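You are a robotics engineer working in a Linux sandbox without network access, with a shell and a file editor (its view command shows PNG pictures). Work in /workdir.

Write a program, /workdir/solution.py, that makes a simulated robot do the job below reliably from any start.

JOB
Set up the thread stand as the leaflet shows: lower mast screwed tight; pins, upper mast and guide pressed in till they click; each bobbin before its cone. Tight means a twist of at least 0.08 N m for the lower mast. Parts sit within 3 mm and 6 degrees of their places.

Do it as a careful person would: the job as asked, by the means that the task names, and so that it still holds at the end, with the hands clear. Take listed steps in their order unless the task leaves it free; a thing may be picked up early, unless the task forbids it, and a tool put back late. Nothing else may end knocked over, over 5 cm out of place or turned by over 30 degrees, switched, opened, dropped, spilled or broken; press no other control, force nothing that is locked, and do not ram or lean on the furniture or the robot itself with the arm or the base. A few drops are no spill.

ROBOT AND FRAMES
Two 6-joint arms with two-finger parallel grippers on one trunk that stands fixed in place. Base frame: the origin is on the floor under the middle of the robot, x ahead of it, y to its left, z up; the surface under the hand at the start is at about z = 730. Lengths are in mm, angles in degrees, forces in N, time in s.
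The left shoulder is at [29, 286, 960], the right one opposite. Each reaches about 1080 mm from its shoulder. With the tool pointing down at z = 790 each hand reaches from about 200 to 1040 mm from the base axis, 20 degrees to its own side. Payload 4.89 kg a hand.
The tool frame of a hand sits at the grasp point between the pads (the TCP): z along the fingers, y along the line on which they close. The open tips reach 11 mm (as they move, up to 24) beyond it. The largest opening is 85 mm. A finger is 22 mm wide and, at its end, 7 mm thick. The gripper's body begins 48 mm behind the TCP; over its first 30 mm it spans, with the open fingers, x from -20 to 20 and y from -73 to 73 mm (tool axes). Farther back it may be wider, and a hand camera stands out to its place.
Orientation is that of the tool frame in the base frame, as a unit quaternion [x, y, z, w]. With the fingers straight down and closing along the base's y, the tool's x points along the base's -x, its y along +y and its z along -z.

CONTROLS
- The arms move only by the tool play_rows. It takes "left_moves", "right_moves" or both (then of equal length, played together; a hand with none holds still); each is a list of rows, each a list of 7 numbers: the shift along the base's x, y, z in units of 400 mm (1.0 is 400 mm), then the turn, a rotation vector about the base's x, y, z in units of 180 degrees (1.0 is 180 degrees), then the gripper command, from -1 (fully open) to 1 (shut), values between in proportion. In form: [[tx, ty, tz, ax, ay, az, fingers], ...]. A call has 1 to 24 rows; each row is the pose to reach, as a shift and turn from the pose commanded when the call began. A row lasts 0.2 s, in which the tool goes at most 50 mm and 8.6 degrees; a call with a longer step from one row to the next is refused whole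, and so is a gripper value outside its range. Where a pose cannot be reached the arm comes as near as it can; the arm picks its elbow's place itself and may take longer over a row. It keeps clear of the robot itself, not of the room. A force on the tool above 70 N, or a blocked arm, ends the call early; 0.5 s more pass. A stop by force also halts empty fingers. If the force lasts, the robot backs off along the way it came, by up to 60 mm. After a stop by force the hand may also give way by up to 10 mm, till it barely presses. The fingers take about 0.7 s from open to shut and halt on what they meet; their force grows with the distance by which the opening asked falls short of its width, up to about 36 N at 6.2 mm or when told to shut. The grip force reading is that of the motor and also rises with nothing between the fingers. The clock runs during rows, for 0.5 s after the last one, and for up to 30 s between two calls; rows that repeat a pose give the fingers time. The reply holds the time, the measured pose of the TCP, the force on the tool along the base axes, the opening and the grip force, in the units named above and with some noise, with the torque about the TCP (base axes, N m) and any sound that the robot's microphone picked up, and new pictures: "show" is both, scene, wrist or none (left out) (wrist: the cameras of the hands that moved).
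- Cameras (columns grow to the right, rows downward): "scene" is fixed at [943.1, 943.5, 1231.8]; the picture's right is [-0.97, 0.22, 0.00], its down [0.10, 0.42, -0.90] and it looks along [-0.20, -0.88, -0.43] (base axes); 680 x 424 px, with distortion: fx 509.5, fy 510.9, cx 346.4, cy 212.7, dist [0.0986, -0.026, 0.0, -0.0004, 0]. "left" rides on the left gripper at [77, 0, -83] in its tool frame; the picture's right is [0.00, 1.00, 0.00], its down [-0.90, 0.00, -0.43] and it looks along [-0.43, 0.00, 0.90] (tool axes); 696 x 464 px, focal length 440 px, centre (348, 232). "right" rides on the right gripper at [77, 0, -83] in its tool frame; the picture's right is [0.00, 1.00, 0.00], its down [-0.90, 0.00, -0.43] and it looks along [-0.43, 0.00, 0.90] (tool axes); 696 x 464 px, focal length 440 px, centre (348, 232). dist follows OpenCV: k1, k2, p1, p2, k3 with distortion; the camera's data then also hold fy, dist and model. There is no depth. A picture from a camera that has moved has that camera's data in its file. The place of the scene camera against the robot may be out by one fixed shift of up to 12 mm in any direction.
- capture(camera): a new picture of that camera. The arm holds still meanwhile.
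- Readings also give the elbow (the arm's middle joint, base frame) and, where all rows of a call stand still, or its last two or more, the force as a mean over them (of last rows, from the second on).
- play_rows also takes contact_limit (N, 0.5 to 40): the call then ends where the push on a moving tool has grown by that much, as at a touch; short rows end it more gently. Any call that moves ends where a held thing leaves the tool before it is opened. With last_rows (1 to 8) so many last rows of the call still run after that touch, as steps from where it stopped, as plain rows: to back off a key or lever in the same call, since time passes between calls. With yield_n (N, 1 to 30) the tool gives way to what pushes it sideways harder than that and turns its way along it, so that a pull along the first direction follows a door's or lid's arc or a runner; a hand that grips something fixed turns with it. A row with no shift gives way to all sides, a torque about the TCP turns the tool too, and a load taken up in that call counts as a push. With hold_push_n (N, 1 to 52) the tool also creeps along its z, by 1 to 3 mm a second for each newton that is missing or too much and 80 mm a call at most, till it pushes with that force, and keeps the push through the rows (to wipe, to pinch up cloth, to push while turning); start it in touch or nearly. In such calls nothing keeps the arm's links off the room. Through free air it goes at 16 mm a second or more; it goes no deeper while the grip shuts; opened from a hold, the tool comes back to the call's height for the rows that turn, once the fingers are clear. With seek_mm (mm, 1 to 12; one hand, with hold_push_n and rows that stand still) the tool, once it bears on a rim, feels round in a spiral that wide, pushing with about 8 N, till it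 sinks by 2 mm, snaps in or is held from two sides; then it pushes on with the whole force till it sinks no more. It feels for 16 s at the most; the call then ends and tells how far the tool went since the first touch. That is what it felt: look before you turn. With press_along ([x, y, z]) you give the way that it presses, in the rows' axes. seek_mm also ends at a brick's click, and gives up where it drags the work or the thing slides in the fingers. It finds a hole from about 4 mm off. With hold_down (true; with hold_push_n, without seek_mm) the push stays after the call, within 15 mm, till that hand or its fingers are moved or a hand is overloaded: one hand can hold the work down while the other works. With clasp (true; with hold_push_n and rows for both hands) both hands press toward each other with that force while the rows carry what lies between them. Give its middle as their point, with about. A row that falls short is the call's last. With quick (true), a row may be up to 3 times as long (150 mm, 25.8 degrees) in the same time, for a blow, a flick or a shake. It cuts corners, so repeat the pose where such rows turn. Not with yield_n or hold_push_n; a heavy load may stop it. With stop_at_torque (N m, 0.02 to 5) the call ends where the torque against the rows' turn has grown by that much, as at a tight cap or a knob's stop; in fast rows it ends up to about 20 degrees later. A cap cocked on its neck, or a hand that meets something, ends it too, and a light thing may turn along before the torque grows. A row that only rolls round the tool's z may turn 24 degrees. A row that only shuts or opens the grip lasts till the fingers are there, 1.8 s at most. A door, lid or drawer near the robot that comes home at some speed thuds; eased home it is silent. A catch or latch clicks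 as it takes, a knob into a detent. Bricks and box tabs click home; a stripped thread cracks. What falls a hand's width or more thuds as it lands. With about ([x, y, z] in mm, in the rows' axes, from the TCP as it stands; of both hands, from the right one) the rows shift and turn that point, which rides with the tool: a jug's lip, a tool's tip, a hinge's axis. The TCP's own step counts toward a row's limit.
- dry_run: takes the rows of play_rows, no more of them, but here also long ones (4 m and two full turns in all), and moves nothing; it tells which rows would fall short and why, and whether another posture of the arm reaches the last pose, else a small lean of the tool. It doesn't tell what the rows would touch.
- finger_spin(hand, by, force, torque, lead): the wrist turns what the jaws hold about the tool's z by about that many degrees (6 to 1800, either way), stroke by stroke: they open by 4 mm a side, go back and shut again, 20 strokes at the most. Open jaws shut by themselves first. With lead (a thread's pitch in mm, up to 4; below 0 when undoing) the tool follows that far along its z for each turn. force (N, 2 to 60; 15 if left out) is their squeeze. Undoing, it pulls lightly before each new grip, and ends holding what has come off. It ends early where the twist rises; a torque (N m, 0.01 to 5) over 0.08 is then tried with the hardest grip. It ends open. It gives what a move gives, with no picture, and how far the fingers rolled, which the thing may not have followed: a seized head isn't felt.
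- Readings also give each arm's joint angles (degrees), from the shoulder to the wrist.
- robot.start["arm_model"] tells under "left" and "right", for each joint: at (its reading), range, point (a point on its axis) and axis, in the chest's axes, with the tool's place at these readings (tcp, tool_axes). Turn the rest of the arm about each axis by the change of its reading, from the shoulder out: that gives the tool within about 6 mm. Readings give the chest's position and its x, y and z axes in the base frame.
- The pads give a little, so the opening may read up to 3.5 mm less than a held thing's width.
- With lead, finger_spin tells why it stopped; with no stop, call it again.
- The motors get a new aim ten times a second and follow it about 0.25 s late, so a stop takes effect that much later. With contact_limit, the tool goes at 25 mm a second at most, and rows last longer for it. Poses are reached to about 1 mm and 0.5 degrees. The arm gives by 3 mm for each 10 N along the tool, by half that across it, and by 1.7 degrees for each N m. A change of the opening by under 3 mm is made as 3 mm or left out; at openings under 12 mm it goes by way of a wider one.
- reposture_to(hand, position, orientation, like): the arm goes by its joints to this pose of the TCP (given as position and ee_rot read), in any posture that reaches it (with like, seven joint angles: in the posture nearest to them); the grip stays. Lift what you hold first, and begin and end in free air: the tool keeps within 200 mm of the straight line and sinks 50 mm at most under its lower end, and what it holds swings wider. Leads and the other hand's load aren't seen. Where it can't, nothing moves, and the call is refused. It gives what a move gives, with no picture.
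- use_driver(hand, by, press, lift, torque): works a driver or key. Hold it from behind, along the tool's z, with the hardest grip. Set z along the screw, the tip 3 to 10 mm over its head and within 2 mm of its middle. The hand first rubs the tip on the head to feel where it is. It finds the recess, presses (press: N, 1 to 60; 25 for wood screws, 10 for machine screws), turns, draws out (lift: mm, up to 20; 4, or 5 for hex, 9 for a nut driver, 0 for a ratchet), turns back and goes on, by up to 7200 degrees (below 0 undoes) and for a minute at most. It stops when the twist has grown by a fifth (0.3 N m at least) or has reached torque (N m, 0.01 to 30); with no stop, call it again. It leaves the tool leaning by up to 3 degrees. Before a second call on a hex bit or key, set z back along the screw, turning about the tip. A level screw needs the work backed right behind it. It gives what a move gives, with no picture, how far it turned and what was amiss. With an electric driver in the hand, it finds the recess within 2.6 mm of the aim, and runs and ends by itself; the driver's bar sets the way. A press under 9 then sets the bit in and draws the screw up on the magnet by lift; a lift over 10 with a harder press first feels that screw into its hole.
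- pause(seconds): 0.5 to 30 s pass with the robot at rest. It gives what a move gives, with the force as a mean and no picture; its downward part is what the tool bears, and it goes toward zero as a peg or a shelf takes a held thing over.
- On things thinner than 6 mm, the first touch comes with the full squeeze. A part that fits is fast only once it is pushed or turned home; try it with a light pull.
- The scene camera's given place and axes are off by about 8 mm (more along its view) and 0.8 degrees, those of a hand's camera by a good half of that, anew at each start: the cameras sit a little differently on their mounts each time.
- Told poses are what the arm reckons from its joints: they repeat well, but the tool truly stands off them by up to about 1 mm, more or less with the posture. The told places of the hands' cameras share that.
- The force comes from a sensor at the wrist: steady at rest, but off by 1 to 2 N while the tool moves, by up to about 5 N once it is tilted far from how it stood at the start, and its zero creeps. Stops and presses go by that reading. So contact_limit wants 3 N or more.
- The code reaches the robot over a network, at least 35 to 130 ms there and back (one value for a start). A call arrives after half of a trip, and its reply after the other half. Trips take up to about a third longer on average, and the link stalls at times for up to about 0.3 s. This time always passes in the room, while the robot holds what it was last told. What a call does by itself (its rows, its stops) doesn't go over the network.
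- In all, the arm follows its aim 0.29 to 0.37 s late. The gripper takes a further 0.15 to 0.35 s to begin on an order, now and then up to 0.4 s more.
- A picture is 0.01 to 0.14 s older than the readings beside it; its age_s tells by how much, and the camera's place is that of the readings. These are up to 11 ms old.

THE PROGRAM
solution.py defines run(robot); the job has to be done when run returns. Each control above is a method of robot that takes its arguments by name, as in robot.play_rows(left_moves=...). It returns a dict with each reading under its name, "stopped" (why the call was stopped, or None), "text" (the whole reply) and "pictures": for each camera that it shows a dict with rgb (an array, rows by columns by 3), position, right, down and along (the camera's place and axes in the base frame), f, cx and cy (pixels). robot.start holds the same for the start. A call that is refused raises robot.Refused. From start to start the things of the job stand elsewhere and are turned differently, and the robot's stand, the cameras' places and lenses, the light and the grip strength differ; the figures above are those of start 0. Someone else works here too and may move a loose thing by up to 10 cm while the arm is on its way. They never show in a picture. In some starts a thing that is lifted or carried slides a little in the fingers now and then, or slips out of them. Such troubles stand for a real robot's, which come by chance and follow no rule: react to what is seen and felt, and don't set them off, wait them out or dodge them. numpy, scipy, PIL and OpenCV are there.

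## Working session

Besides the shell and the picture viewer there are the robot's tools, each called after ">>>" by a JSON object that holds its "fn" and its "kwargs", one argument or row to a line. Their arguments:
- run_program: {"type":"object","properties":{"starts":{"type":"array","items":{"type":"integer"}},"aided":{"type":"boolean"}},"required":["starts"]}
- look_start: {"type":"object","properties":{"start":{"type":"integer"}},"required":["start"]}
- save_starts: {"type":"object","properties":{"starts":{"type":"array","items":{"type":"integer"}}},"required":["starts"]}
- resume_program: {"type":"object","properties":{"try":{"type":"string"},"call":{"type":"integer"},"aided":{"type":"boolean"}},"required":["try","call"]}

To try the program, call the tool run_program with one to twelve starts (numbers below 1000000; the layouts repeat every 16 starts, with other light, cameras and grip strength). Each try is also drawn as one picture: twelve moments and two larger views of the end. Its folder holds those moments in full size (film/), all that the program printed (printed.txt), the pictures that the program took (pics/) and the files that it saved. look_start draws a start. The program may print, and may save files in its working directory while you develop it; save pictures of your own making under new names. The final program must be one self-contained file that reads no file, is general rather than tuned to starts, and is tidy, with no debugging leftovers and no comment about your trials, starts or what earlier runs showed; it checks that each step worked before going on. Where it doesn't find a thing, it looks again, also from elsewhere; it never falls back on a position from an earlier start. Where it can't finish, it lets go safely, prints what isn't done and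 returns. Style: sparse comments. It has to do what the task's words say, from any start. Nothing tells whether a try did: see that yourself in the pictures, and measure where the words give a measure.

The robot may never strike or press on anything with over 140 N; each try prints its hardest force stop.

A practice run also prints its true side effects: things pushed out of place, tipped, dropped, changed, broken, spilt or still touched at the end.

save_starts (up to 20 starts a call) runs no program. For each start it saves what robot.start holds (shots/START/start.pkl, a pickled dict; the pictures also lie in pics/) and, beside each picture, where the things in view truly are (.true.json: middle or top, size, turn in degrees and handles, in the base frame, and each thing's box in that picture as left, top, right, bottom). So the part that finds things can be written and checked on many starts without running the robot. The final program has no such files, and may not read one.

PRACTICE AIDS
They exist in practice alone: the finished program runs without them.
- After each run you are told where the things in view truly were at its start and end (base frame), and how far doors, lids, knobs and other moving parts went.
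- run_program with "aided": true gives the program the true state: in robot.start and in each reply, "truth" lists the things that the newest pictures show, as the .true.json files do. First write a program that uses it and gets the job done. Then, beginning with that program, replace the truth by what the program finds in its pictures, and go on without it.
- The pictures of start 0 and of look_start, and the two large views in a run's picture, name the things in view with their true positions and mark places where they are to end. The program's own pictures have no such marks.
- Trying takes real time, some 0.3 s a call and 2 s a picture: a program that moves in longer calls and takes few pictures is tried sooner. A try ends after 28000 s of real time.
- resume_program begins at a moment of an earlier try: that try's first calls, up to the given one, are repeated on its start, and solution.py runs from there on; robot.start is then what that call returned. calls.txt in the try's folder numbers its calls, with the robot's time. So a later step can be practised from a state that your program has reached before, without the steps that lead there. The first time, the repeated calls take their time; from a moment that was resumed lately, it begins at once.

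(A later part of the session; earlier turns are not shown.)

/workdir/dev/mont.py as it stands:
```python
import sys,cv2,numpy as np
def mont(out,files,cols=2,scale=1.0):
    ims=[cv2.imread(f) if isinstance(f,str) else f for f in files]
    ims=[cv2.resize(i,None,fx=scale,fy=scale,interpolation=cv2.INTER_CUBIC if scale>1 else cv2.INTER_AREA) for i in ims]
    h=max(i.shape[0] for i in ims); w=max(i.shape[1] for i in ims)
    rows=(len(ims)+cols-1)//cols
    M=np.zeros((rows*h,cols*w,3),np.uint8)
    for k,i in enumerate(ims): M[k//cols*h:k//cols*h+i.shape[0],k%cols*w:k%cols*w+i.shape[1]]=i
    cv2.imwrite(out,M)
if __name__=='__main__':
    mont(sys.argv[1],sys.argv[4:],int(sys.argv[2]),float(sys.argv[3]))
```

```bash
def run(robot):
    job = Job(robot)
    job.get_bearings()
    for kind, seat in STEPS:
        job.seat(kind, shift(*seat))
    job.look(job.stand[:3, 3] + 60 * Z, 330, tilt=30, yaw=heading(job.stand[:3, 1]))
    job.park(job.hand)
E
cat > dev/rec.py <<'E'


# ---- dev tail: records calls
import pickle as _pk, time as _time
np.set_printoptions(suppress=True)
class _Rec:
    def __init__(s,r): s._r=r; s.start=r.start; s.Refused=r.Refused; s.log=[]
    def __getattr__(s,n):
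        f=getattr(s._r,n)
        def g(**k):
            out=f(**k); s.log.append((n,k,out))
            for l in out.get('text','').splitlines():
                if l.startswith('heard') and 'snap' not in l: print('  !!',len(s.log),l)
            st=out.get('stopped')
            if st and 'as much as was asked' not in st and n!='finger_spin': print('  !!',len(s.log),st[:200])
            return out
        return g
_run=run
_snap=Hand.snap
_VIEWS=[]
def _snap2(self):
    before=self.pose; v=_snap(self); j=_JOB[0]
    _VIEWS.append(dict(call=len(self.robot.log),side=self.side,picture=v.picture,opening=v.opening,aim=before,stand=j.stand,
        parts=[(p.pose,p.seated) for p in j.parts],racks=[(s is CUP,T) for s,T in j.racks],load=self.load and (j.parts.index(self.load.part),self.load.inside,self.load.width)))
    if j.hand.calibrated: print('  [v%d c%d]'%(len(_VIEWS)-1,len(self.robot.log)),end='')
    return v
Hand.snap=_snap2
_JOB=[]
_init=Job.__init__
def _init2(self,r): _JOB.append(self); _init(self,r)
Job.__init__=_init2
def run(robot):
    r=_Rec(robot); t=_time.time()
    try: _run(r)
    finally:
        j=_JOB[0]
        log=[(n,k,{a:b for a,b in o.items() if a!='pictures'}) for n,k,o in r.log]
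        _pk.dump(dict(views=_VIEWS,log=log,start=robot.start,mounts={h.side:h.mount for h in j.hands},mat=j.mat,stand=j.stand),open('rec.pkl','wb'))
        print('real %.0f s, cpu %.0f s'%(_time.time()-t,_time.process_time()))
E
cat > /tmp/a.py <<'E'
exec(open('/workdir/dev/off.py').read())
for d in (RECS[0],RECS[5],RECS[-1]):
    j,V,r=load(d); recal(j,V); j.hand=V[0].hand; t0=time.time(); print(d[-8:])
    j.spot(V[:1]+V[3:17]); print('missing',[p.kind.name for p in j.missing()],time.time()-t0)
    for kind,seat in STEPS:
        t0=time.time()
        parts=[p for p in j.parts if p.kind is kind and p.pose is not None and not p.seated]
        c=j.plan(parts,j.stand@shift(*seat),kind.travel) if parts else None
        if not c: print('NO PLAN',kind.name); continue
        c[0].pose=j.stand@shift(*seat); c[0].seated=True
        if time.time()-t0>2: print('   slow',time.time()-t0)
E
python3 /tmp/a.py 2>&1 | awk '/spot/{printf "%s;",$0; next}{print}'
```

```text
_start32
  spot cone holder 0.89 [-388.   -5.  -15.] 0;  spot lower mast 0.86 [275. 135. -16.] 0;  spot cap 0.85 [-113. -119.  -16.] 0;  spot guide 0.85 [384.  45. -16.] 0;  spot cap 0.84 [ -11. -139.  -16.] 0;  spot cream bobbin 0.83 [ 84. 136. -16.] 0;  spot pin 0.82 [-196.  140.  -15.] 0;  spot cap 0.81 [ 199. -161.  -25.] 0;  spot teal bobbin 0.81 [125. 160. -16.] 0;  spot red bobbin 0.8 [-70. 130. -16.] 0;  spot upper mast 0.8 [329. 125. -16.] 1;  spot cone holder 0.77 [-180.  -17.  -16.] 0;  spot pin 0.74 [-305.  136.  -15.] 2;  spot pin 0.73 [-251.  140.  -15.] 1;  spot teal cone 0.72 [-196.   50.  -16.] 0;  spot cone holder 0.7 [ 107. -124.  -16.] 0;  spot red cone 0.66 [421. 125. -16.] 0;  spot cream cone 0.62 [-279.  -92.  -16.] 0;missing [] 13.267701148986816
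plan lower mast left cost 0.1 tilt 0 tip 70.0
plan pin left cost 1.5 tilt 20 tip 102.6
plan pin left cost 1.9 tilt 30 tip 103.3
plan pin left cost 2.4 tilt 40 tip 104.3
plan cone holder left cost 1.5 tilt 30 tip 23.1
   slow 3.704149007797241
plan cone holder left cost 1.5 tilt 30 tip 23.1
   slow 3.1702399253845215
plan cone holder left cost 1.5 tilt 30 tip 23.1
   slow 2.051030158996582
plan red cone left cost 0.1 tilt 0 tip 58.0
plan cream cone left cost 0.1 tilt 0 tip 58.0
plan teal cone left cost 0.4 tilt 10 tip 58.2
plan cap left cost 0.5 tilt 0 tip 6.0
plan cap left cost 0.5 tilt 0 tip 6.0
plan cap left cost 0.5 tilt 0 tip 6.0
plan red bobbin left cost 0.9 tilt 10 tip 4.5
plan cream bobbin left cost 0.9 tilt 10 tip 4.5
plan teal bobbin left cost 0.9 tilt 10 tip 4.5
plan upper mast left cost 0.6 tilt 0 tip 80.0
plan guide left cost 0.2 tilt 0 tip 5.0
_start40
  spot cap 0.88 [380.  60. -16.] 0;  spot cream bobbin 0.87 [ 99. 108. -16.] 0;  spot cap 0.86 [360. -47. -16.] 0;  spot teal bobbin 0.85 [-10. 130. -17.] 0;  spot cap 0.85 [ -45. -109.  -16.] 0;  spot red bobbin 0.85 [115. 155. -17.] 0;  spot cone holder 0.84 [-182.  -25.  -16.] 0;  spot guide 0.84 [235. -20. -15.] 0;  spot cone holder 0.84 [-297.   54.  -16.] 0;  spot pin 0.83 [-196.  140.  -16.] 0;  spot cone holder 0.82 [-217. -148.  -17.] 16;  spot pin 0.8 [-250.  139.  -16.] 0;  spot teal cone 0.79 [-186.   73.  -16.] 0;  spot pin 0.79 [-305.  140.  -16.] 0;  spot cream cone 0.78 [-381.   64.  -16.] 0;  spot upper mast 0.78 [329. 125. -17.] 0;  spot lower mast 0.76 [275. 135. -17.] 0;  spot red cone 0.76 [212. 152. -17.] 0;missing [] 8.9382803440094
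plan lower mast right cost 0.1 tilt 0 tip 70.0
plan pin right cost 3.1 tilt 50 tip 105.6
plan pin left cost 5.2 tilt 30 tip 103.3
plan pin left cost 5.6 tilt 40 tip 104.3
plan cone holder right cost 2.8 tilt 40 tip 23.9
plan cone holder right cost 2.7 tilt 30 tip 23.1
plan cone holder left cost 4.5 tilt 30 tip 23.1
plan red cone right cost 0.8 tilt 10 tip 58.2
plan cream cone left cost 4.9 tilt 30 tip 59.6
plan teal cone right cost 2.4 tilt 40 tip 60.8
plan cap right cost 0.9 tilt 10 tip 6.1
plan cap right cost 0.5 tilt 0 tip 6.0
plan cap right cost 0.5 tilt 0 tip 6.0
plan red bobbin right cost 1.4 tilt 10 tip 4.5
plan cream bobbin right cost 0.9 tilt 10 tip 4.5
plan teal bobbin right cost 0.9 tilt 10 tip 4.5
plan upper mast right cost 0.9 tilt 10 tip 80.2
plan guide right cost 0.5 tilt 10 tip 5.1
_start13
  spot cone holder 0.89 [-320.  -74.  -15.] 0;  spot cream bobbin 0.88 [-147.   49.  -16.] 0;  spot cap 0.87 [281. 185. -16.] 0;  spot red bobbin 0.86 [107. 121. -16.] 0;  spot cone holder 0.86 [-182.  -25.  -16.] 0;  spot teal bobbin 0.86 [-10. 130. -15.] 0;  spot cap 0.86 [193. 132. -16.] 0;  spot pin 0.85 [-250.  140.  -14.] 0;  spot guide 0.85 [318. -68. -17.] 0;  spot cone holder 0.84 [-137. -110.  -16.] 0;  spot cap 0.83 [ 119. -165.  -26.] 0;  spot upper mast 0.83 [330. 125. -16.] 0;  spot pin 0.83 [-306.  140.  -15.] 0;  spot pin 0.81 [-195.  140.  -15.] 0;  spot cream cone 0.75 [ -32. -123.  -16.] 0;  spot teal cone 0.73 [-215.   61.  -15.] 0;  spot lower mast 0.69 [275. 135. -16.] 0;  spot red cone 0.61 [336. 208.   6.] 98;missing [] 19.890750646591187
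plan lower mast left cost 0.4 tilt 10 tip 70.2
plan pin left cost 1.9 tilt 30 tip 103.3
plan pin left cost 2.1 tilt 30 tip 103.3
plan pin left cost 2.6 tilt 40 tip 104.3
plan cone holder left cost 1.5 tilt 30 tip 23.1
   slow 4.136690378189087
plan cone holder left cost 1.6 tilt 30 tip 23.1
   slow 3.7634167671203613
plan cone holder left cost 1.5 tilt 30 tip 23.1
plan red cone right cost 5.2 tilt 30 tip 59.6
plan cream cone left cost 0.1 tilt 0 tip 58.0
plan teal cone left cost 0.5 tilt 10 tip 58.2
plan cap left cost 0.5 tilt 0 tip 6.0
plan cap left cost 0.6 tilt 0 tip 6.0
plan cap left cost 1.0 tilt 10 tip 6.1
plan red bobbin left cost 0.9 tilt 10 tip 4.5
plan cream bobbin left cost 1.0 tilt 10 tip 4.5
plan teal bobbin left cost 1.6 tilt 10 tip 4.5
plan upper mast left cost 0.9 tilt 10 tip 80.2
plan guide left cost 0.5 tilt 10 tip 5.1
```

```bash
cd /workdir && ls && wc -l src/*.py dev/* && cat dev/build.sh dev/rec.py dev/off.py
```

```text
dev
pics
runs
shots
solution.py
src
start0
   71 src/10_geometry.py
  192 src/20_shapes.py
  158 src/30_arm.py
  108 src/40_room.py
  241 src/50_vision.py
  213 src/60_job.py
  225 src/70_job.py
    5 dev/build.sh
   41 dev/cal0.py
   40 dev/det1.py
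   30 dev/det2.py
   14 dev/e1.py
   22 dev/e2.py
   28 dev/e3.py
   75 dev/meas.py
   11 dev/mont.py
   38 dev/off.py
   39 dev/rec.py
   12 dev/t_back.py
   12 dev/t_settle.py
   89 dev/xlib.py
 1664 total
#!/bin/bash
# with tails: keeps the lines marked #D; without: the final program
cd /workdir
if [ $# -gt 0 ]; then cat src/*.py "$@" > solution.py; else cat src/*.py | grep -v '#D$' > solution.py; fi
python3 -c "import ast;ast.parse(open('solution.py').read())"


# ---- dev tail: records calls
import pickle as _pk, time as _time
np.set_printoptions(suppress=True)
class _Rec:
    def __init__(s,r): s._r=r; s.start=r.start; s.Refused=r.Refused; s.log=[]
    def __getattr__(s,n):
        f=getattr(s._r,n)
        def g(**k):
            out=f(**k); s.log.append((n,k,out))
            for l in out.get('text','').splitlines():
                if l.startswith('heard') and 'snap' not in l: print('  !!',len(s.log),l)
            st=out.get('stopped')
            if st and 'as much as was asked' not in st and n!='finger_spin': print('  !!',len(s.log),st[:200])
            return out
        return g
_run=run
_snap=Hand.snap
_VIEWS=[]
def _snap2(self):
    before=self.pose; v=_snap(self); j=_JOB[0]
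    _VIEWS.append(dict(call=len(self.robot.log),side=self.side,picture=v.picture,opening=v.opening,aim=before,stand=j.stand,
        parts=[(p.pose,p.seated) for p in j.parts],racks=[(s is CUP,T) for s,T in j.racks],load=self.load and (j.parts.index(self.load.part),self.load.inside,self.load.width)))
    if j.hand.calibrated: print('  [v%d c%d]'%(len(_VIEWS)-1,len(self.robot.log)),end='')
    return v
Hand.snap=_snap2
_JOB=[]
_init=Job.__init__
def _init2(self,r): _JOB.append(self); _init(self,r)
Job.__init__=_init2
def run(robot):
    r=_Rec(robot); t=_time.time()
    try: _run(r)
    finally:
        j=_JOB[0]
        log=[(n,k,{a:b for a,b in o.items() if a!='pictures'}) for n,k,o in r.log]
        _pk.dump(dict(views=_VIEWS,log=log,start=robot.start,mounts={h.side:h.mount for h in j.hands},mat=j.mat,stand=j.stand),open('rec.pkl','wb'))
        print('real %.0f s, cpu %.0f s'%(_time.time()-t,_time.process_time()))
import sys,glob,pickle,json,os,time
sys.path.insert(0,'/workdir/dev')
from mont import mont
exec(compile(''.join(open(f).read() for f in sorted(glob.glob('/workdir/src/*.py'))),'sol','exec'))
np.set_printoptions(precision=2,suppress=True,linewidth=170)
class Rb: pass
def load(d):
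    r=pickle.load(open(d+'/rec.pkl','rb')); rb=Rb(); rb.start=r['start']; j=Job(rb); j.mat=r['mat']; j.stand=r['stand']; H={h.side:h for h in j.hands}
    for h in j.hands: h.mount=r['mounts'][h.side]
    V=[]
    for v in r['views']:
        H[v['side']].opening=v['opening']; w=View(v['picture'],H[v['side']]); w.rec=v; V.append(w)
    last=[o for n,k,o in r['log'] if 'left_position' in o][-1]
    for h in j.hands: h.note(last)
    return j,V,r
def desc(T,side='left'):
    s,ro,_=posture(side,T[None]); return f"{T[:3,3].round()} yaw {heading(-T[:3,0]):.0f} tilt {np.degrees(np.arcsin(-T[2,0])):.0f} strain {s[0]:.2f} roll {ro[0]:.0f}"
def draw(view,shape,T,im=None,col=(0,0,255),k=1):
    if im is None: im=cv2.resize(view.picture['rgb'][...,::-1],None,fx=k,fy=k,interpolation=cv2.INTER_CUBIC)
    p,_=shape.outline(apply(inv(T),view.camera[:3,3])); px=(view.project(apply(T,p))+.5)*k-.5
    for x,y in px: cv2.circle(im,(int(round(x)),int(round(y))),1 if k>1 else 0,col,-1)
    return im
def crop(view,point,half=40,k=4,shapes=()):
    im=cv2.resize(view.picture['rgb'][...,::-1],None,fx=k,fy=k,interpolation=cv2.INTER_CUBIC)
    for s,T,c in shapes: draw(view,s,T,im,c,k)
    c=(view.project(np.array(point,float))+.5)*k
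    return cv2.getRectSubPix(im,(2*half*k,2*half*k),(float(c[0]),float(c[1])))
def recal(j,V):
    h=V[0].hand
    j.stand,_=fit(BASE_GILDING,j.stand,V,(10,10,5,.05,.05,2),(4,3,2,2),hand=h)
    j.mat=j.stand@shift(0,25,-16)
def truth(start):
    d='/workdir/shots/%d/pics/'%(start%16); seen={}
    for c in ('scene','left','right'):
        for t in json.load(open(d+'000_%s.true.json'%c))['things']: seen[(t['name'],*t['centre'])]=t
    return list(seen.values())
RECS=[d for d in sorted(glob.glob('/workdir/runs/010*'))+sorted(glob.glob('/workdir/runs/008*')) if '47' not in d]
def num(d): return int(d.split('start')[-1])
```

```bash
cd /workdir && cat src/00*.py src/10*.py src/20*.py
```

```text
"""Sets up the thread stand in the leaflet's order, by sight (hand cameras), touch and sound.

Lengths are in mm and angles in degrees. Poses are 4 x 4 matrices. The stand's frame lies on top of
its base, x along the row of pins and y towards the mast. A part's frame lies at its foot, z up.
"""
from dataclasses import dataclass

import cv2
import numpy as np
from numpy.linalg import inv, norm
from scipy.spatial.transform import Rotation

X, Y, Z = np.eye(3)


def unit(v):
    return v / np.maximum(norm(v, axis=-1, keepdims=True), 1e-9)


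def pose(place=(0, 0, 0), axes=np.eye(3)):
    T = np.eye(4)
    T[:3, :3], T[:3, 3] = axes, place
    return T


def shift(x=0, y=0, z=0):
    return pose((x, y, z))


def turn(axis, degrees):
    return pose(axes=Rotation.from_rotvec(np.radians(degrees) * np.asarray(axis)).as_matrix())


def moved(T, by):
    return pose(T[:3, 3] + by, T[:3, :3])


def twisted(T, twist):
    """T shifted by twist[:3] and turned about its own origin by twist[3:] (radians)."""
    return pose(T[:3, 3] + twist[:3], Rotation.from_rotvec(twist[3:]).as_matrix() @ T[:3, :3])


def twist_between(A, B):
    return np.r_[B[:3, 3] - A[:3, 3], Rotation.from_matrix(B[:3, :3] @ A[:3, :3].T).as_rotvec()]


def apply(T, points):
    return np.asarray(points, float) @ T[:3, :3].T + T[:3, 3]


def angle(a, b):
    return np.degrees(np.arctan2(norm(np.cross(a, b)), np.dot(a, b)))


def heading(v):
    return np.degrees(np.arctan2(v[1], v[0]))


def wrap(degrees):
    return (degrees + 180) % 360 - 180


def aligned(T, axis):
    """T turned the shortest way so that its z lies along axis."""
    return twisted(T, np.r_[0, 0, 0, unit(np.cross(T[:3, 2], axis)) * np.radians(angle(T[:3, 2], axis))])


def grid(*axes):
    return np.stack(np.meshgrid(*axes, indexing="ij"), -1).reshape(-1, len(axes)).astype(float)


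# ---------------------------------------------------------------- the parts

class Turned:
    """A body of revolution. profile: (radius, height) from foot to top; rims: the circles that show as edges."""

    def __init__(self, profile, rims=(), place=np.eye(4)):
        self.radii, self.heights = np.array(profile, float).T
        self.rims, self.place, self.back = rims, place, inv(place)
        self.walls = [(a, b) for a, b in zip(profile, profile[1:]) if b[1] > a[1]]
        self.levels = np.concatenate([np.linspace(a[1] + 0.3, b[1] - 0.3, 4) for a, b in self.walls])

    def hides(self, points, eye):
        """Tries each line of sight at some levels and where it passes nearest to the axis."""
        points = apply(self.back, points)
        ray = apply(self.back, eye) - points + 1e-6
        nearest = -np.sum((points * ray)[:, :2], 1) / np.sum(ray[:, :2] ** 2, 1)
        f = np.clip(np.c_[nearest, (self.levels - points[:, 2:]) / ray[:, 2:]], 0, 1)
        x, y, z = points.T[..., None] + f * ray.T[..., None]
        inside = np.hypot(x, y) < np.interp(z, self.heights, self.radii, 0, 0) - 0.3
        return np.any(inside & (f * norm(ray, axis=1)[:, None] > 0.8), 1)

    def outline(self, eye):
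        """Points on the rims and flanks as seen from eye, and the edges' directions there."""
        eye = apply(inv(self.place), eye)
        near = unit(eye * [1, 1, 0] + 1e-6 * X)
        across = np.cross(Z, near)
        points, ways = [np.zeros((0, 3))], [np.zeros((0, 3))]
        for r, z in self.rims:
            t = np.linspace(0, 2 * np.pi, int(np.clip(3 * r, 16, 40)), endpoint=False)[:, None]
            points.append(z * Z + r * (np.cos(t) * near + np.sin(t) * across))
            ways.append(np.cos(t) * across - np.sin(t) * near)
        for (r0, z0), (r1, z1) in self.walls:
            cos = (r0 + (r1 - r0) * (eye[2] - z0) / (z1 - z0)) / max(eye @ near, 1e-3)
            count = int(min((z1 - z0) * unit(eye - z0 * Z) @ near / 2, 20))
            for side in (-1, 1) if count > 1 and abs(cos) < 0.9 else ():
                out = cos * near + side * np.sqrt(1 - cos ** 2) * across
                way = (z1 - z0) * Z + (r1 - r0) * out
                points.append(z0 * Z + r0 * out + np.linspace(0, 1, count + 2)[1:-1, None] * way)
                ways.append(np.tile(unit(way), (count, 1)))
        return apply(self.place, np.vstack(points)), np.vstack(ways) @ self.place[:3, :3].T

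    def solids(self):
        for (r0, z0), (r1, z1) in self.walls:
            cuts = np.linspace(0, 1, 1 + max(1, int(np.ceil(abs(r1 - r0) / 2.5))))
            for f0, f1 in zip(cuts, cuts[1:]):
                r = max(r0 + f0 * (r1 - r0), r0 + f1 * (r1 - r0))
                yield self.place @ shift(z=z0 + (f0 + f1) / 2 * (z1 - z0)), (r, 0, (f1 - f0) * (z1 - z0) / 2)


class Lines:
    """Flat rectangles (left, right, front, back) and circles (x, y, radius) in the plane z = 0."""

    def __init__(self, rectangles=(), circles=(), spacing=6):
        points, ways = [], []
        for x0, x1, y0, y1 in rectangles:
            for way, line in ((X, grid(np.arange(x0 + 12, x1 - 11, spacing), [y0, y1], [0])),
                              (Y, grid([x0, x1], np.arange(y0 + 12, y1 - 11, spacing), [0]))):
                points.append(line)
                ways.append(np.tile(way, (len(line), 1)))
        t = np.linspace(0, 2 * np.pi, 20, endpoint=False)[:, None]
        for x, y, r in circles:
            points.append([x, y, 0] + r * (np.cos(t) * X + np.sin(t) * Y))
            ways.append(np.cos(t) * Y - np.sin(t) * X)
        self.points, self.ways = np.vstack(points), np.vstack(ways)

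    def outline(self, eye):
        return self.points, self.ways


class Shape:
    def __init__(self, *pieces):
        self.pieces = pieces
        self.solids = [solid for piece in pieces for solid in piece.solids()]
        balls = []
        for place, (r, _, half) in self.solids:
            ring = [(0, 0)] if r < 8 else [(r - 3) * turn(Z, a)[:2, 0] for a in range(0, 360, 45)]
            for z in np.linspace(-half, half, 2 + int(half / 5)) * max(0, 1 - 3 / half):
                balls += [[*apply(place, [x, y, z]), min(r, 3)] for x, y in ring]
        self.balls = np.array(balls)
        self.middle = self.balls[:, :3].mean(0)
        self.size = norm(self.balls[:, :3] - self.middle, axis=1).max() + 3
        self.top = pieces[0].heights[-1]

    def balls_at(self, T):
        return np.c_[apply(T, self.balls[:, :3]), self.balls[:, 3]]

    def outline(self, eye):
        points, ways = map(np.vstack, zip(*(piece.outline(eye) for piece in self.pieces)))
        shown = ~np.any([piece.hides(points, eye) for piece in self.pieces], 0)
        return points[shown], ways[shown]


def in_sight(points, eye, things):
    """Which of the points none of the things (shape, pose) hides."""
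    shown, rays = np.ones(len(points), bool), unit(points - eye)
    for shape, T in things:
        if len(points) and norm(np.cross(rays, apply(T, shape.middle) - eye), axis=1).min() < shape.size:
            back = inv(T)
            for piece in shape.pieces:
                shown &= ~piece.hides(apply(back, points), apply(back, eye))
    return shown


def solids_of(things):
    return [(T @ place, half) for shape, T in things for place, half in shape.solids]


def box(x0, x1, y0, y1, z0, z1, frame=np.eye(4)):
    """A solid is a pose and half sizes; a half size of zero in y makes it a cylinder."""
    return frame @ shift((x0 + x1) / 2, (y0 + y1) / 2, (z0 + z1) / 2), ((x1 - x0) / 2, (y1 - y0) / 2, (z1 - z0) / 2)


ROW, STUD_Y, PEG_Y = (-80, 0, 80), 54, -52
BASE_HEIGHT, MAT_HEIGHT, TABLE_Z = 16, 8.5, 730
BASE_GILDING = Lines([(-117.5, 117.5, -67.5, 67.5)], [(x, 0, 8.25) for x in ROW])
MAT_EDGES = Lines([(-422, 422, -157, 157)], spacing=12)
STUD = Shape(Turned([(4, 0), (4, 13.5)], [(3.3, 13.5)]))
PEG = Shape(Turned([(2.7, 0), (2.7, 15)], [(2.3, 15)]))
CUP = Shape(Turned([(11, 0), (11, 19)], [(11, 19)]))
RED, CREAM, TEAL = (-0.55, 0.9, -0.18), (0.45, 0.16, -0.25), (0.1, -0.43, -0.15)
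WHITE, BLACK, STEEL = (0.5, 0.12, -0.15), (-0.75, 0.18, -0.15), (0, 0.16, -0.12)


@dataclass(eq=False)
class Kind:
    name: str
    shape: Shape
    colour: tuple       # log green, log red/green and log blue/green, less those of the mat
    hold: float         # the height on its axis at which it is gripped
    depth: float        # how far the fingertips go beyond that
    lying: float        # its tilt when it lies on its side
    travel: float       # how far it slides from first touch to its seat
    clicks: bool = False
    rack: Shape = None  # what it is stored in or on

    @property
    def width(self):
        body = self.shape.pieces[0]
        return 2 * np.interp(self.hold - self.depth, body.heights, body.radii)


@dataclass(eq=False)
class Part:
    kind: Kind
    pose: np.ndarray = None     # None while it is held or missing
    seated: bool = False


@dataclass
class Load:
    part: Part
    inside: np.ndarray          # the part's pose in the tool frame
    width: float

    def balls(self):
        return self.part.kind.shape.balls_at(self.inside)


CONE = Shape(Turned([(23, 0), (27.3, 7), (18.4, 87), (8.6, 89), (8.6, 95)], [(18.4, 87), (8.6, 95), (5.7, 95)]))
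BOBBIN = Shape(Turned([(10, 0), (10, 11.3)], [(10, 0), (10, 11), (3.6, 11)]))
LOWER_MAST = Kind("lower mast", Shape(Turned([(12.7, 0), (12.7, 16), (7, 16), (7, 100)], [(12.7, 16), (7, 16), (7, 100), (4.3, 100)])),
                  STEEL, hold=82, depth=12, lying=94, travel=7.5, rack=STUD)
PIN = Kind("pin", Shape(Turned([(4, 0), (4, 124.8), (2.8, 126)], [(3, 126)])),
           STEEL, hold=112, depth=10, lying=90, travel=12, clicks=True, rack=CUP)
HOLDER = Kind("cone holder", Shape(Turned([(24, 0), (24, 3), (15, 3), (11.5, 40)], [(24, 0), (24, 3), (4.1, 40)])),
              WHITE, hold=30, depth=8, lying=109, travel=114)
CONES = [Kind(f"{name} cone", CONE, colour, hold=70, depth=12, lying=96, travel=111)
         for name, colour in (("red", RED), ("cream", CREAM), ("teal", TEAL))]
CAP = Kind("cap", Shape(Turned([(14, 0), (14, 2.5), (8.4, 2.5), (8.4, 19), (4, 21)], [(14, 0), (14, 2.5), (8.4, 19)])),
           BLACK, hold=12, depth=6, lying=109, travel=16)
BOBBINS = [Kind(f"{name} bobbin", BOBBIN, colour, hold=6, depth=3.5, lying=90, travel=15)
           for name, colour in (("red", RED), ("cream", CREAM), ("teal", TEAL))]
UPPER_MAST = Kind("upper mast", Shape(Turned([(4, 0), (4, 18), (7, 18), (7, 32), (5, 32), (5, 104), (3.4, 104), (3.4, 116)],
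                                             [(7, 32), (5, 104), (3, 116)])),
                  STEEL, hold=90, depth=10, lying=92, travel=18, clicks=True, rack=CUP)
GUIDE = Kind("guide", Shape(Turned([(8.2, 0), (8.2, 16), (4, 18)], [(8.2, 16)]),
                            Turned([(1.5, 8), (1.5, 45)], place=shift(z=1.5) @ turn(X, 90)),
                            *[Turned([(1.5, 9), (1.5, 71)], place=shift(0, -54, 1.5) @ turn(Y, a)) for a in (90, -90)],
                            *[Turned([(8.8, 0), (8.8, 3)], [(8.8, 3), (4.2, 3)], shift(x, -54)) for x in ROW]),
             (0.3, 0.12, -0.12), hold=11, depth=6, lying=195, travel=12, clicks=True)

# The leaflet's steps: what goes where in the stand's frame.
STEPS = [(LOWER_MAST, (0, STUD_Y, 0)),
         *[(PIN, (x, 0, -12)) for x in ROW],
         *[(HOLDER, (x, 0, 0)) for x in ROW],
         *[(cone, (x, 0, 3)) for cone, x in zip(CONES, ROW)],
         *[(CAP, (x, 0, 98)) for x in ROW],
         *[(bobbin, (x, PEG_Y, 0)) for bobbin, x in zip(BOBBINS, ROW)],
         (UPPER_MAST, (0, STUD_Y, 82)),
         (GUIDE, (0, STUD_Y, 186))]

cat: 'src/00*.py': No such file or directory
```

```bash
cd /workdir && cat src/30*.py src/40*.py
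```

```text
# ---------------------------------------------------------------- the robot

FINGERS_DOWN = turn(Y, 180)
CAMERA = shift(77.1, 0, -82.6) @ turn(Y, -25.4) @ turn(Z, 90)
WIDEST, PAD_HALF = 85, 11
UPPER_ARM, FOREARM, WRIST_ASIDE, WRIST_LINK, WRIST_TO_TCP = 425, 392, 134, 100, 242
SHOULDERS = {"left": np.array([60., 420, 960]), "right": np.array([60., -420, 960])}
ROW_MM, ROW_DEGREES, CALL_ROWS = 42, 8, 24


class Lost(Exception):
    """A step went wrong in a way that a fresh look may mend."""


def tool_turn(yaw, tilt):
    """Fingers down, then tilted forward (the camera sinks), then turned about the vertical."""
    return turn(Z, yaw) @ turn(Y, -tilt) @ FINGERS_DOWN


def fingertip(opening):
    """How far the tips stand beyond the TCP: they swing on 57 mm links."""
    return 24 - 57.15 * (1 - np.cos(np.arcsin(opening / 114.3 - 0.103)))


def hand_balls(opening):
    """Balls (x, y, z, radius) in the tool frame that fill the gripper and its camera."""
    y, z = opening / 2, fingertip(opening)
    finger = np.vstack([
        grid([-11, 0, 11], [y, y + 6.5], [z], [0]),
        grid([-7.5, 0, 7.5], [y + 3.5], z - np.arange(4, 36, 6), [3.5]),
        grid([-4, 4], [y + 7], z - np.arange(15, 46, 8), [6]),
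        grid([-6, 6], [y + 22], [z - 48], [10]),
        grid([-13, 0, 13], [y / 2 + 9], [z / 2 - 50], [7]),
        grid([-14, -7, 0, 7, 14], [0, 10, 20], [-54], [6]),
        grid([0], [0, 18, 36, 42 + y / 4], [-68, -88], [21]),
    ])
    trunk = grid([0], [0], [-112, -140, -175, -210], [42])
    camera = [[45, 0, -112, 14], [62, 0, -102, 14], [82, 0, -94, 32]]
    return np.vstack([finger, finger * [1, -1, 1, 1], trunk, camera])


def posture(side, poses):
    """For tool poses (n, 4, 4): how near each is to the arm's limits (1 or more: beyond them),
    the last joint's angle, and balls (n, k, 4) that fill the wrist and forearm."""
    mirror = np.array([1, 1 if side == "left" else -1, 1])
    tcp, x, z = (poses[:, :3, 3] - SHOULDERS[side]) * mirror, poses[:, :3, 0] * mirror, poses[:, :3, 2] * mirror
    wrist = tcp - WRIST_TO_TCP * z
    pan = np.arctan2(wrist[:, 1], wrist[:, 0]) + np.arcsin(np.minimum(WRIST_ASIDE / norm(wrist[:, :2], axis=1), 1))
    out = np.c_[np.cos(pan), np.sin(pan), 0 * pan]
    aside = np.cross(Z, out)
    link = unit(np.cross(z, aside))
    end = wrist - WRIST_LINK * link + WRIST_ASIDE * aside
    ahead, span = np.sum(end * out, 1), norm(end, axis=1)
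    bend = np.arccos(np.clip((span ** 2 - UPPER_ARM ** 2 - FOREARM ** 2) / (2 * UPPER_ARM * FOREARM), -1, 1))
    lift = np.arctan2(ahead, end[:, 2]) - np.arctan2(FOREARM * np.sin(bend), UPPER_ARM + FOREARM * np.cos(bend))
    roll = np.degrees(np.arctan2(np.sum(np.cross(link, x) * z, 1), -np.sum(link * x, 1)))
    strain = np.max([(span - 740) / 72, (260 - ahead) / 150, (abs(roll) - 150) / 21,
                     (abs(np.sum(z * aside, 1)) - 0.7) / 0.23, 0 * span], axis=0)
    elbow = UPPER_ARM * (np.sin(lift)[:, None] * out + np.cos(lift)[:, None] * Z)
    middles = [wrist, wrist + 30 * link, end - WRIST_ASIDE * aside, end - 65 * aside, end, end + 30 * aside]
    middles += [end + f * (elbow - end) for f in (0.2, 0.4, 0.6)]
    middles = np.stack(middles, 1) * mirror + SHOULDERS[side]
    return strain, roll, np.concatenate([middles, np.full(middles.shape[:2] + (1,), 52.)], 2)


def line(start, goal, extra_turn=0):
    """Closely spaced poses from start to goal; extra_turn sends the hand the other way round."""
    yaw = wrap(2 * np.degrees(np.arctan2(*Rotation.from_matrix(goal[:3, :3] @ start[:3, :3].T).as_quat()[2:])))
    rest = twist_between(start, pose(goal[:3, 3], turn(Z, -yaw)[:3, :3] @ goal[:3, :3]))
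    yaw = np.radians(yaw + extra_turn)
    f = np.linspace(0, 1, 2 + int(max(norm(rest[:3]) / 10, np.hypot(yaw, norm(rest[3:])) / 0.06)))[:, None]
    poses = np.tile(start, (len(f), 1, 1))
    poses[:, :3, :3] = (Rotation.from_rotvec(f * yaw * Z) * Rotation.from_rotvec(f * rest[3:])).as_matrix() @ start[:3, :3]
    poses[:, :3, 3] += f * rest[:3]
    return poses


def paced(path, step):
    """Poses for rows along a path (its start left out), easing in and out."""
    twists = [twist_between(A, B) for A, B in zip(path, path[1:])]
    effort = np.cumsum([0] + [max(norm(t[:3]) / step, np.degrees(norm(t[3:])) / ROW_DEGREES, 1e-6) for t in twists])
    pace = np.ones(int(np.ceil(effort[-1])))
    if len(pace) > 2:
        pace = np.r_[0.5, pace[1:], 0.5]
    spots = np.interp(np.cumsum(pace)[:-1] / pace.sum() * effort[-1], effort, np.arange(len(path)))
    return [twisted(path[int(s)], s % 1 * twists[int(s)]) for s in spots] + [path[-1]]


class Hand:
    def __init__(self, robot, side):
        self.robot, self.side = robot, side
        self.mount = np.eye(4)      # the camera's true pose in its told one
        self.calibrated = self.clicked = False
        self.load = None
        self.fingers = WIDEST
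        self.note(robot.start)

    def note(self, reply, aim=None):
        """Takes in a reply. The aim is kept as the pose where it was reached: it is free of noise."""
        self.reply = reply
        self.clicked |= any(line.startswith("heard") and ("snap" in line or "click" in line) for line in reply["text"].splitlines())
        self.opening = reply[self.side + "_opening"]
        self.pose = pose(reply[self.side + "_position"], Rotation.from_quat(reply[self.side + "_ee_rot"]).as_matrix())
        if aim is not None and not reply["stopped"] and norm(aim[:3, 3] - self.pose[:3, 3]) < 2:
            self.pose = aim
        return reply

    def play(self, poses, **options):
        """Plays the poses as rows. Returns the last reply, which is the first stopped one if any."""
        for first in range(0, len(poses), CALL_ROWS):
            chunk = poses[first:first + CALL_ROWS]
            rows = [[*(twist_between(self.pose, T) / np.repeat([400, np.pi], 3)).tolist(), 1 - 2 * self.fingers / WIDEST]
                    for T in chunk]
            try:
                self.note(self.robot.play_rows(**{self.side + "_moves": rows}, **options), chunk[-1])
            except self.robot.Refused as refusal:
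                raise Lost(f"a move was refused: {refusal}")
            if self.load and self.opening < self.load.width - 5:
                self.load = None
                raise Lost("it slipped out of the fingers")
            if self.reply["stopped"]:
                break
        return self.reply

    def follow(self, poses):
        """Moves through free air and lets the arm settle."""
        if self.play(poses + poses[-1:])["stopped"] or norm(self.pose[:3, 3] - poses[-1][:3, 3]) > 6:
            raise Lost(f"the {self.side} arm fell short of its pose ({self.reply['stopped']})")

    def move(self, goal, step=15):
        self.follow(paced(line(self.pose, goal), step))

    def feel(self, by, force, step=2.5):
        """Shifts the tool slowly by this much. True if it met something on the way."""
        poses = paced(line(self.pose, moved(self.pose, by)), step)
        return bool(self.play(poses + poses[-1:], contact_limit=force)["stopped"])

    def set_fingers(self, opening):
        self.fingers = float(min(opening, WIDEST))
        if opening:
            self.load = None
        self.play([self.pose])

    def balls(self, poses, opening=None, load=None):
        """Balls (n, k, 4) that fill hand, load and forearm at these poses."""
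        own = hand_balls(max(self.opening, self.fingers) if opening is None else opening)
        if load is not None:
            own = np.vstack([own, load])
        middles = np.einsum("nij,kj->nki", poses[:, :3, :3], own[:, :3]) + poses[:, None, :3, 3]
        radii = np.broadcast_to(own[:, 3:], middles.shape[:2] + (1,))
        return np.concatenate([np.concatenate([middles, radii], 2), posture(self.side, poses)[2]], 1)

    def snap(self):
        view = View(self.robot.capture(camera=self.side)["pictures"][self.side], self)
        self.pose = view.tool
        return view


# ---------------------------------------------------------------- keeping clear

SPINS = np.array([turn(Z, spin) for spin in range(0, 360, 15)])
STAND_OFF, SPARE = 70, 16     # how far back the hand takes its last look, and how much wider than a part it opens


def clearance(balls, solids):
    """For balls (n, k, 4): the least gap to the solids, one figure for each of the n."""
    gap = np.full(balls.shape[:2], 60.)
    for place, (hx, hy, hz) in solids:
        reach = np.abs(place[:3, :3]) @ [hx, hy or hx, hz] + 30
        near = np.all(np.abs(balls[..., :3] - place[:3, 3]) < reach + balls[..., 3:], 2)
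        p = np.abs((balls[near, :3] - place[:3, 3]) @ place[:3, :3])
        q = p - [hx, hy, hz] if hy else np.c_[norm(p[:, :2], axis=1) - hx, p[:, 2] - hz]
        gap[near] = np.minimum(gap[near], norm(np.maximum(q, 0), axis=1) + np.minimum(q.max(1), 0) - balls[near, 3])
    return gap.min(1)


def furniture(mat):
    """The robot's own mount and the leaflet that stands behind the mat."""
    solids = [box(-200, 170, -590, 590, 700, 802)] + [(pose(shoulder - 40 * Z), (85, 0, 125)) for shoulder in SHOULDERS.values()]
    return solids + [box(-195, 195, 250, 400, -20, 110, mat), box(-213, 213, 0, 302, -25, 2, mat @ shift(0, 171, -8) @ turn(X, 60))]


def lifted(hand, T, height):
    """T raised to this height, and drawn in towards the shoulder if the arm could not reach it there."""
    T = moved(T, max(0, height - T[2, 3]) * Z)
    inward = unit((SHOULDERS[hand.side] - T[:3, 3]) * [1, 1, 0])
    options = np.array([moved(T, d * inward) for d in (0, 20, 40, 70, 100, 150, -40, -80)])
    return options[np.argmin(np.maximum(posture(hand.side, options)[0], 0.8))]


def swung(hand, path, drawn_in):
    """The path bent so that the wrist swings round the shoulder, drawn in by so much half way."""
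    wrist = (path[:, :2, 3] - WRIST_TO_TCP * path[:, :2, 2] - SHOULDERS[hand.side][:2]) @ [1, 1j]
    f = np.linspace(0, 1, len(path))
    radius = abs(wrist[0]) * (1 - f) + abs(wrist[-1]) * f - drawn_in * np.sin(np.pi * f)
    bent = radius * np.exp(1j * (np.angle(wrist[0]) * (1 - f) + np.angle(wrist[-1]) * f)) - wrist
    path = path.copy()
    path[:, :2, 3] += np.c_[bent.real, bent.imag]
    return path


def route(hand, goal, solids, lowest):
    """The lowest free way to goal (up, across, down) as poses for rows."""
    load = None if hand.load is None else hand.load.balls()

    def gaps(poses):
        return clearance(hand.balls(np.array(poses), load=load), solids)

    def workable(path):
        strain, roll, _ = posture(hand.side, path)
        return strain.max() < max(1, strain[0] + 0.02) and np.abs(np.diff(roll)).max() < 40

    start_gap, goal_gap = gaps([hand.pose, goal])
    low = max(lowest, min(hand.pose[2, 3], goal[2, 3]))
    for margin in (20, 8):
        for height in np.arange(low, 1180, 25):
            a, b = lifted(hand, hand.pose, height), lifted(hand, goal, height)
            straight = [line(a, b, extra) for extra in (0, 360, -360)]
            for across in filter(workable, straight + [swung(hand, p, d) for d in (0, 90, -70) for p in straight]):
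                legs = [line(hand.pose, a), across, line(b, goal)]
                path = np.concatenate(legs)
                away = norm(path[:, None, :3, 3] - [hand.pose[:3, 3], goal[:3, 3]], axis=2)
                wanted = np.minimum(margin, np.min([start_gap - 2, goal_gap - 2] + away * 0.08, 1))
                if workable(path) and np.all(gaps(path) >= wanted):
                    legs = [paced(leg, 30 if hand.load else ROW_MM) for leg in legs if np.ptp(leg, axis=0).max() > 1e-6]
                    return [T for leg in legs for T in leg + leg[-1:]] or [goal]
    raise Lost(f"no free way for the {hand.side} hand")


def viewpoints(hand, point, distance, solids, yaw=None, tilt=-15):
    """Free tool poses that have point in view, those first that come nearest to this yaw and tilt."""
    options = grid(np.arange(-180, 180, 15), [-28, -15, 0, 15, 30, 45], [0.8, 1, 1.25])
    poses = np.array([tool_turn((yaw or 0) + dy, t) for dy, t, _ in options])
    sight = CAMERA[:3, :3] @ unit(np.array([0, -0.1, 1]))
    poses[:, :3, 3] = point - distance * options[:, 2:] * (poses[:, :3, :3] @ sight) - poses[:, :3, :3] @ CAMERA[:3, 3]
    strain, roll, _ = posture(hand.side, poses)
    turning = abs(roll - posture(hand.side, hand.pose[None])[1]) / 150 if yaw is None else abs(options[:, 0]) / 60
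    cost = turning + abs(options[:, 1] - tilt) / 15 + 5 * abs(options[:, 2] - 1) + strain
    poses = poses[[i for i in np.argsort(cost) if strain[i] < 0.85][:120]]
    return poses[clearance(hand.balls(poses, WIDEST), solids) > 20] if len(poses) else poses


def grips(kind):
    """Ways to hold a part, the plainest first: a cost, and the tool's poses in the part's frame all round its axis."""
    options = [(abs(tilt - 2) / 20 + less / 4, tilt, kind.depth - less) for tilt in (*range(-60, 61, 10), -75, 75, -90)
               for less in (0, 2, 4, 7, 10, 13, 16) if kind.depth - less > -4.5]
    for cost, tilt, depth in sorted(options):
        yield cost, SPINS @ shift(z=kind.hold) @ tool_turn(0, tilt) @ shift(z=depth - fingertip(kind.width))


def stance(hand, kind, place, grasps, rise, ground, solids):
    """For each grasp on a part at place: how awkward it is to come in, and to lift the part by rise (inf: not at all)."""
    tools = place @ grasps
    poses = np.array([tools @ shift(z=-d) for d in np.linspace(0, STAND_OFF, 4)] + [shift(z=h) @ tools for h in (rise / 2, rise + 10)])
    strain = posture(hand.side, poses.reshape(-1, 4, 4))[0].reshape(len(poses), -1).max(0)
    cost = np.where(strain < 0.9, 2 * strain ** 2, np.inf)
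    fine = np.flatnonzero(strain < 0.9)
    if len(fine):
        cost[fine[clearance(hand.balls(tools[fine], kind.width + 8), ground + solids_of([(kind.shape, place)])) < 1.5]] = np.inf
        fine = np.flatnonzero(np.isfinite(cost))
    if len(fine):
        gap = clearance(hand.balls(poses[:, fine].reshape(-1, 4, 4), kind.width + SPARE), solids).reshape(len(poses), -1).min(0)
        cost[fine] += np.where(gap > 2.5, 3 * np.maximum(1 - gap / 16, 0) ** 2, np.inf)
    return cost
```

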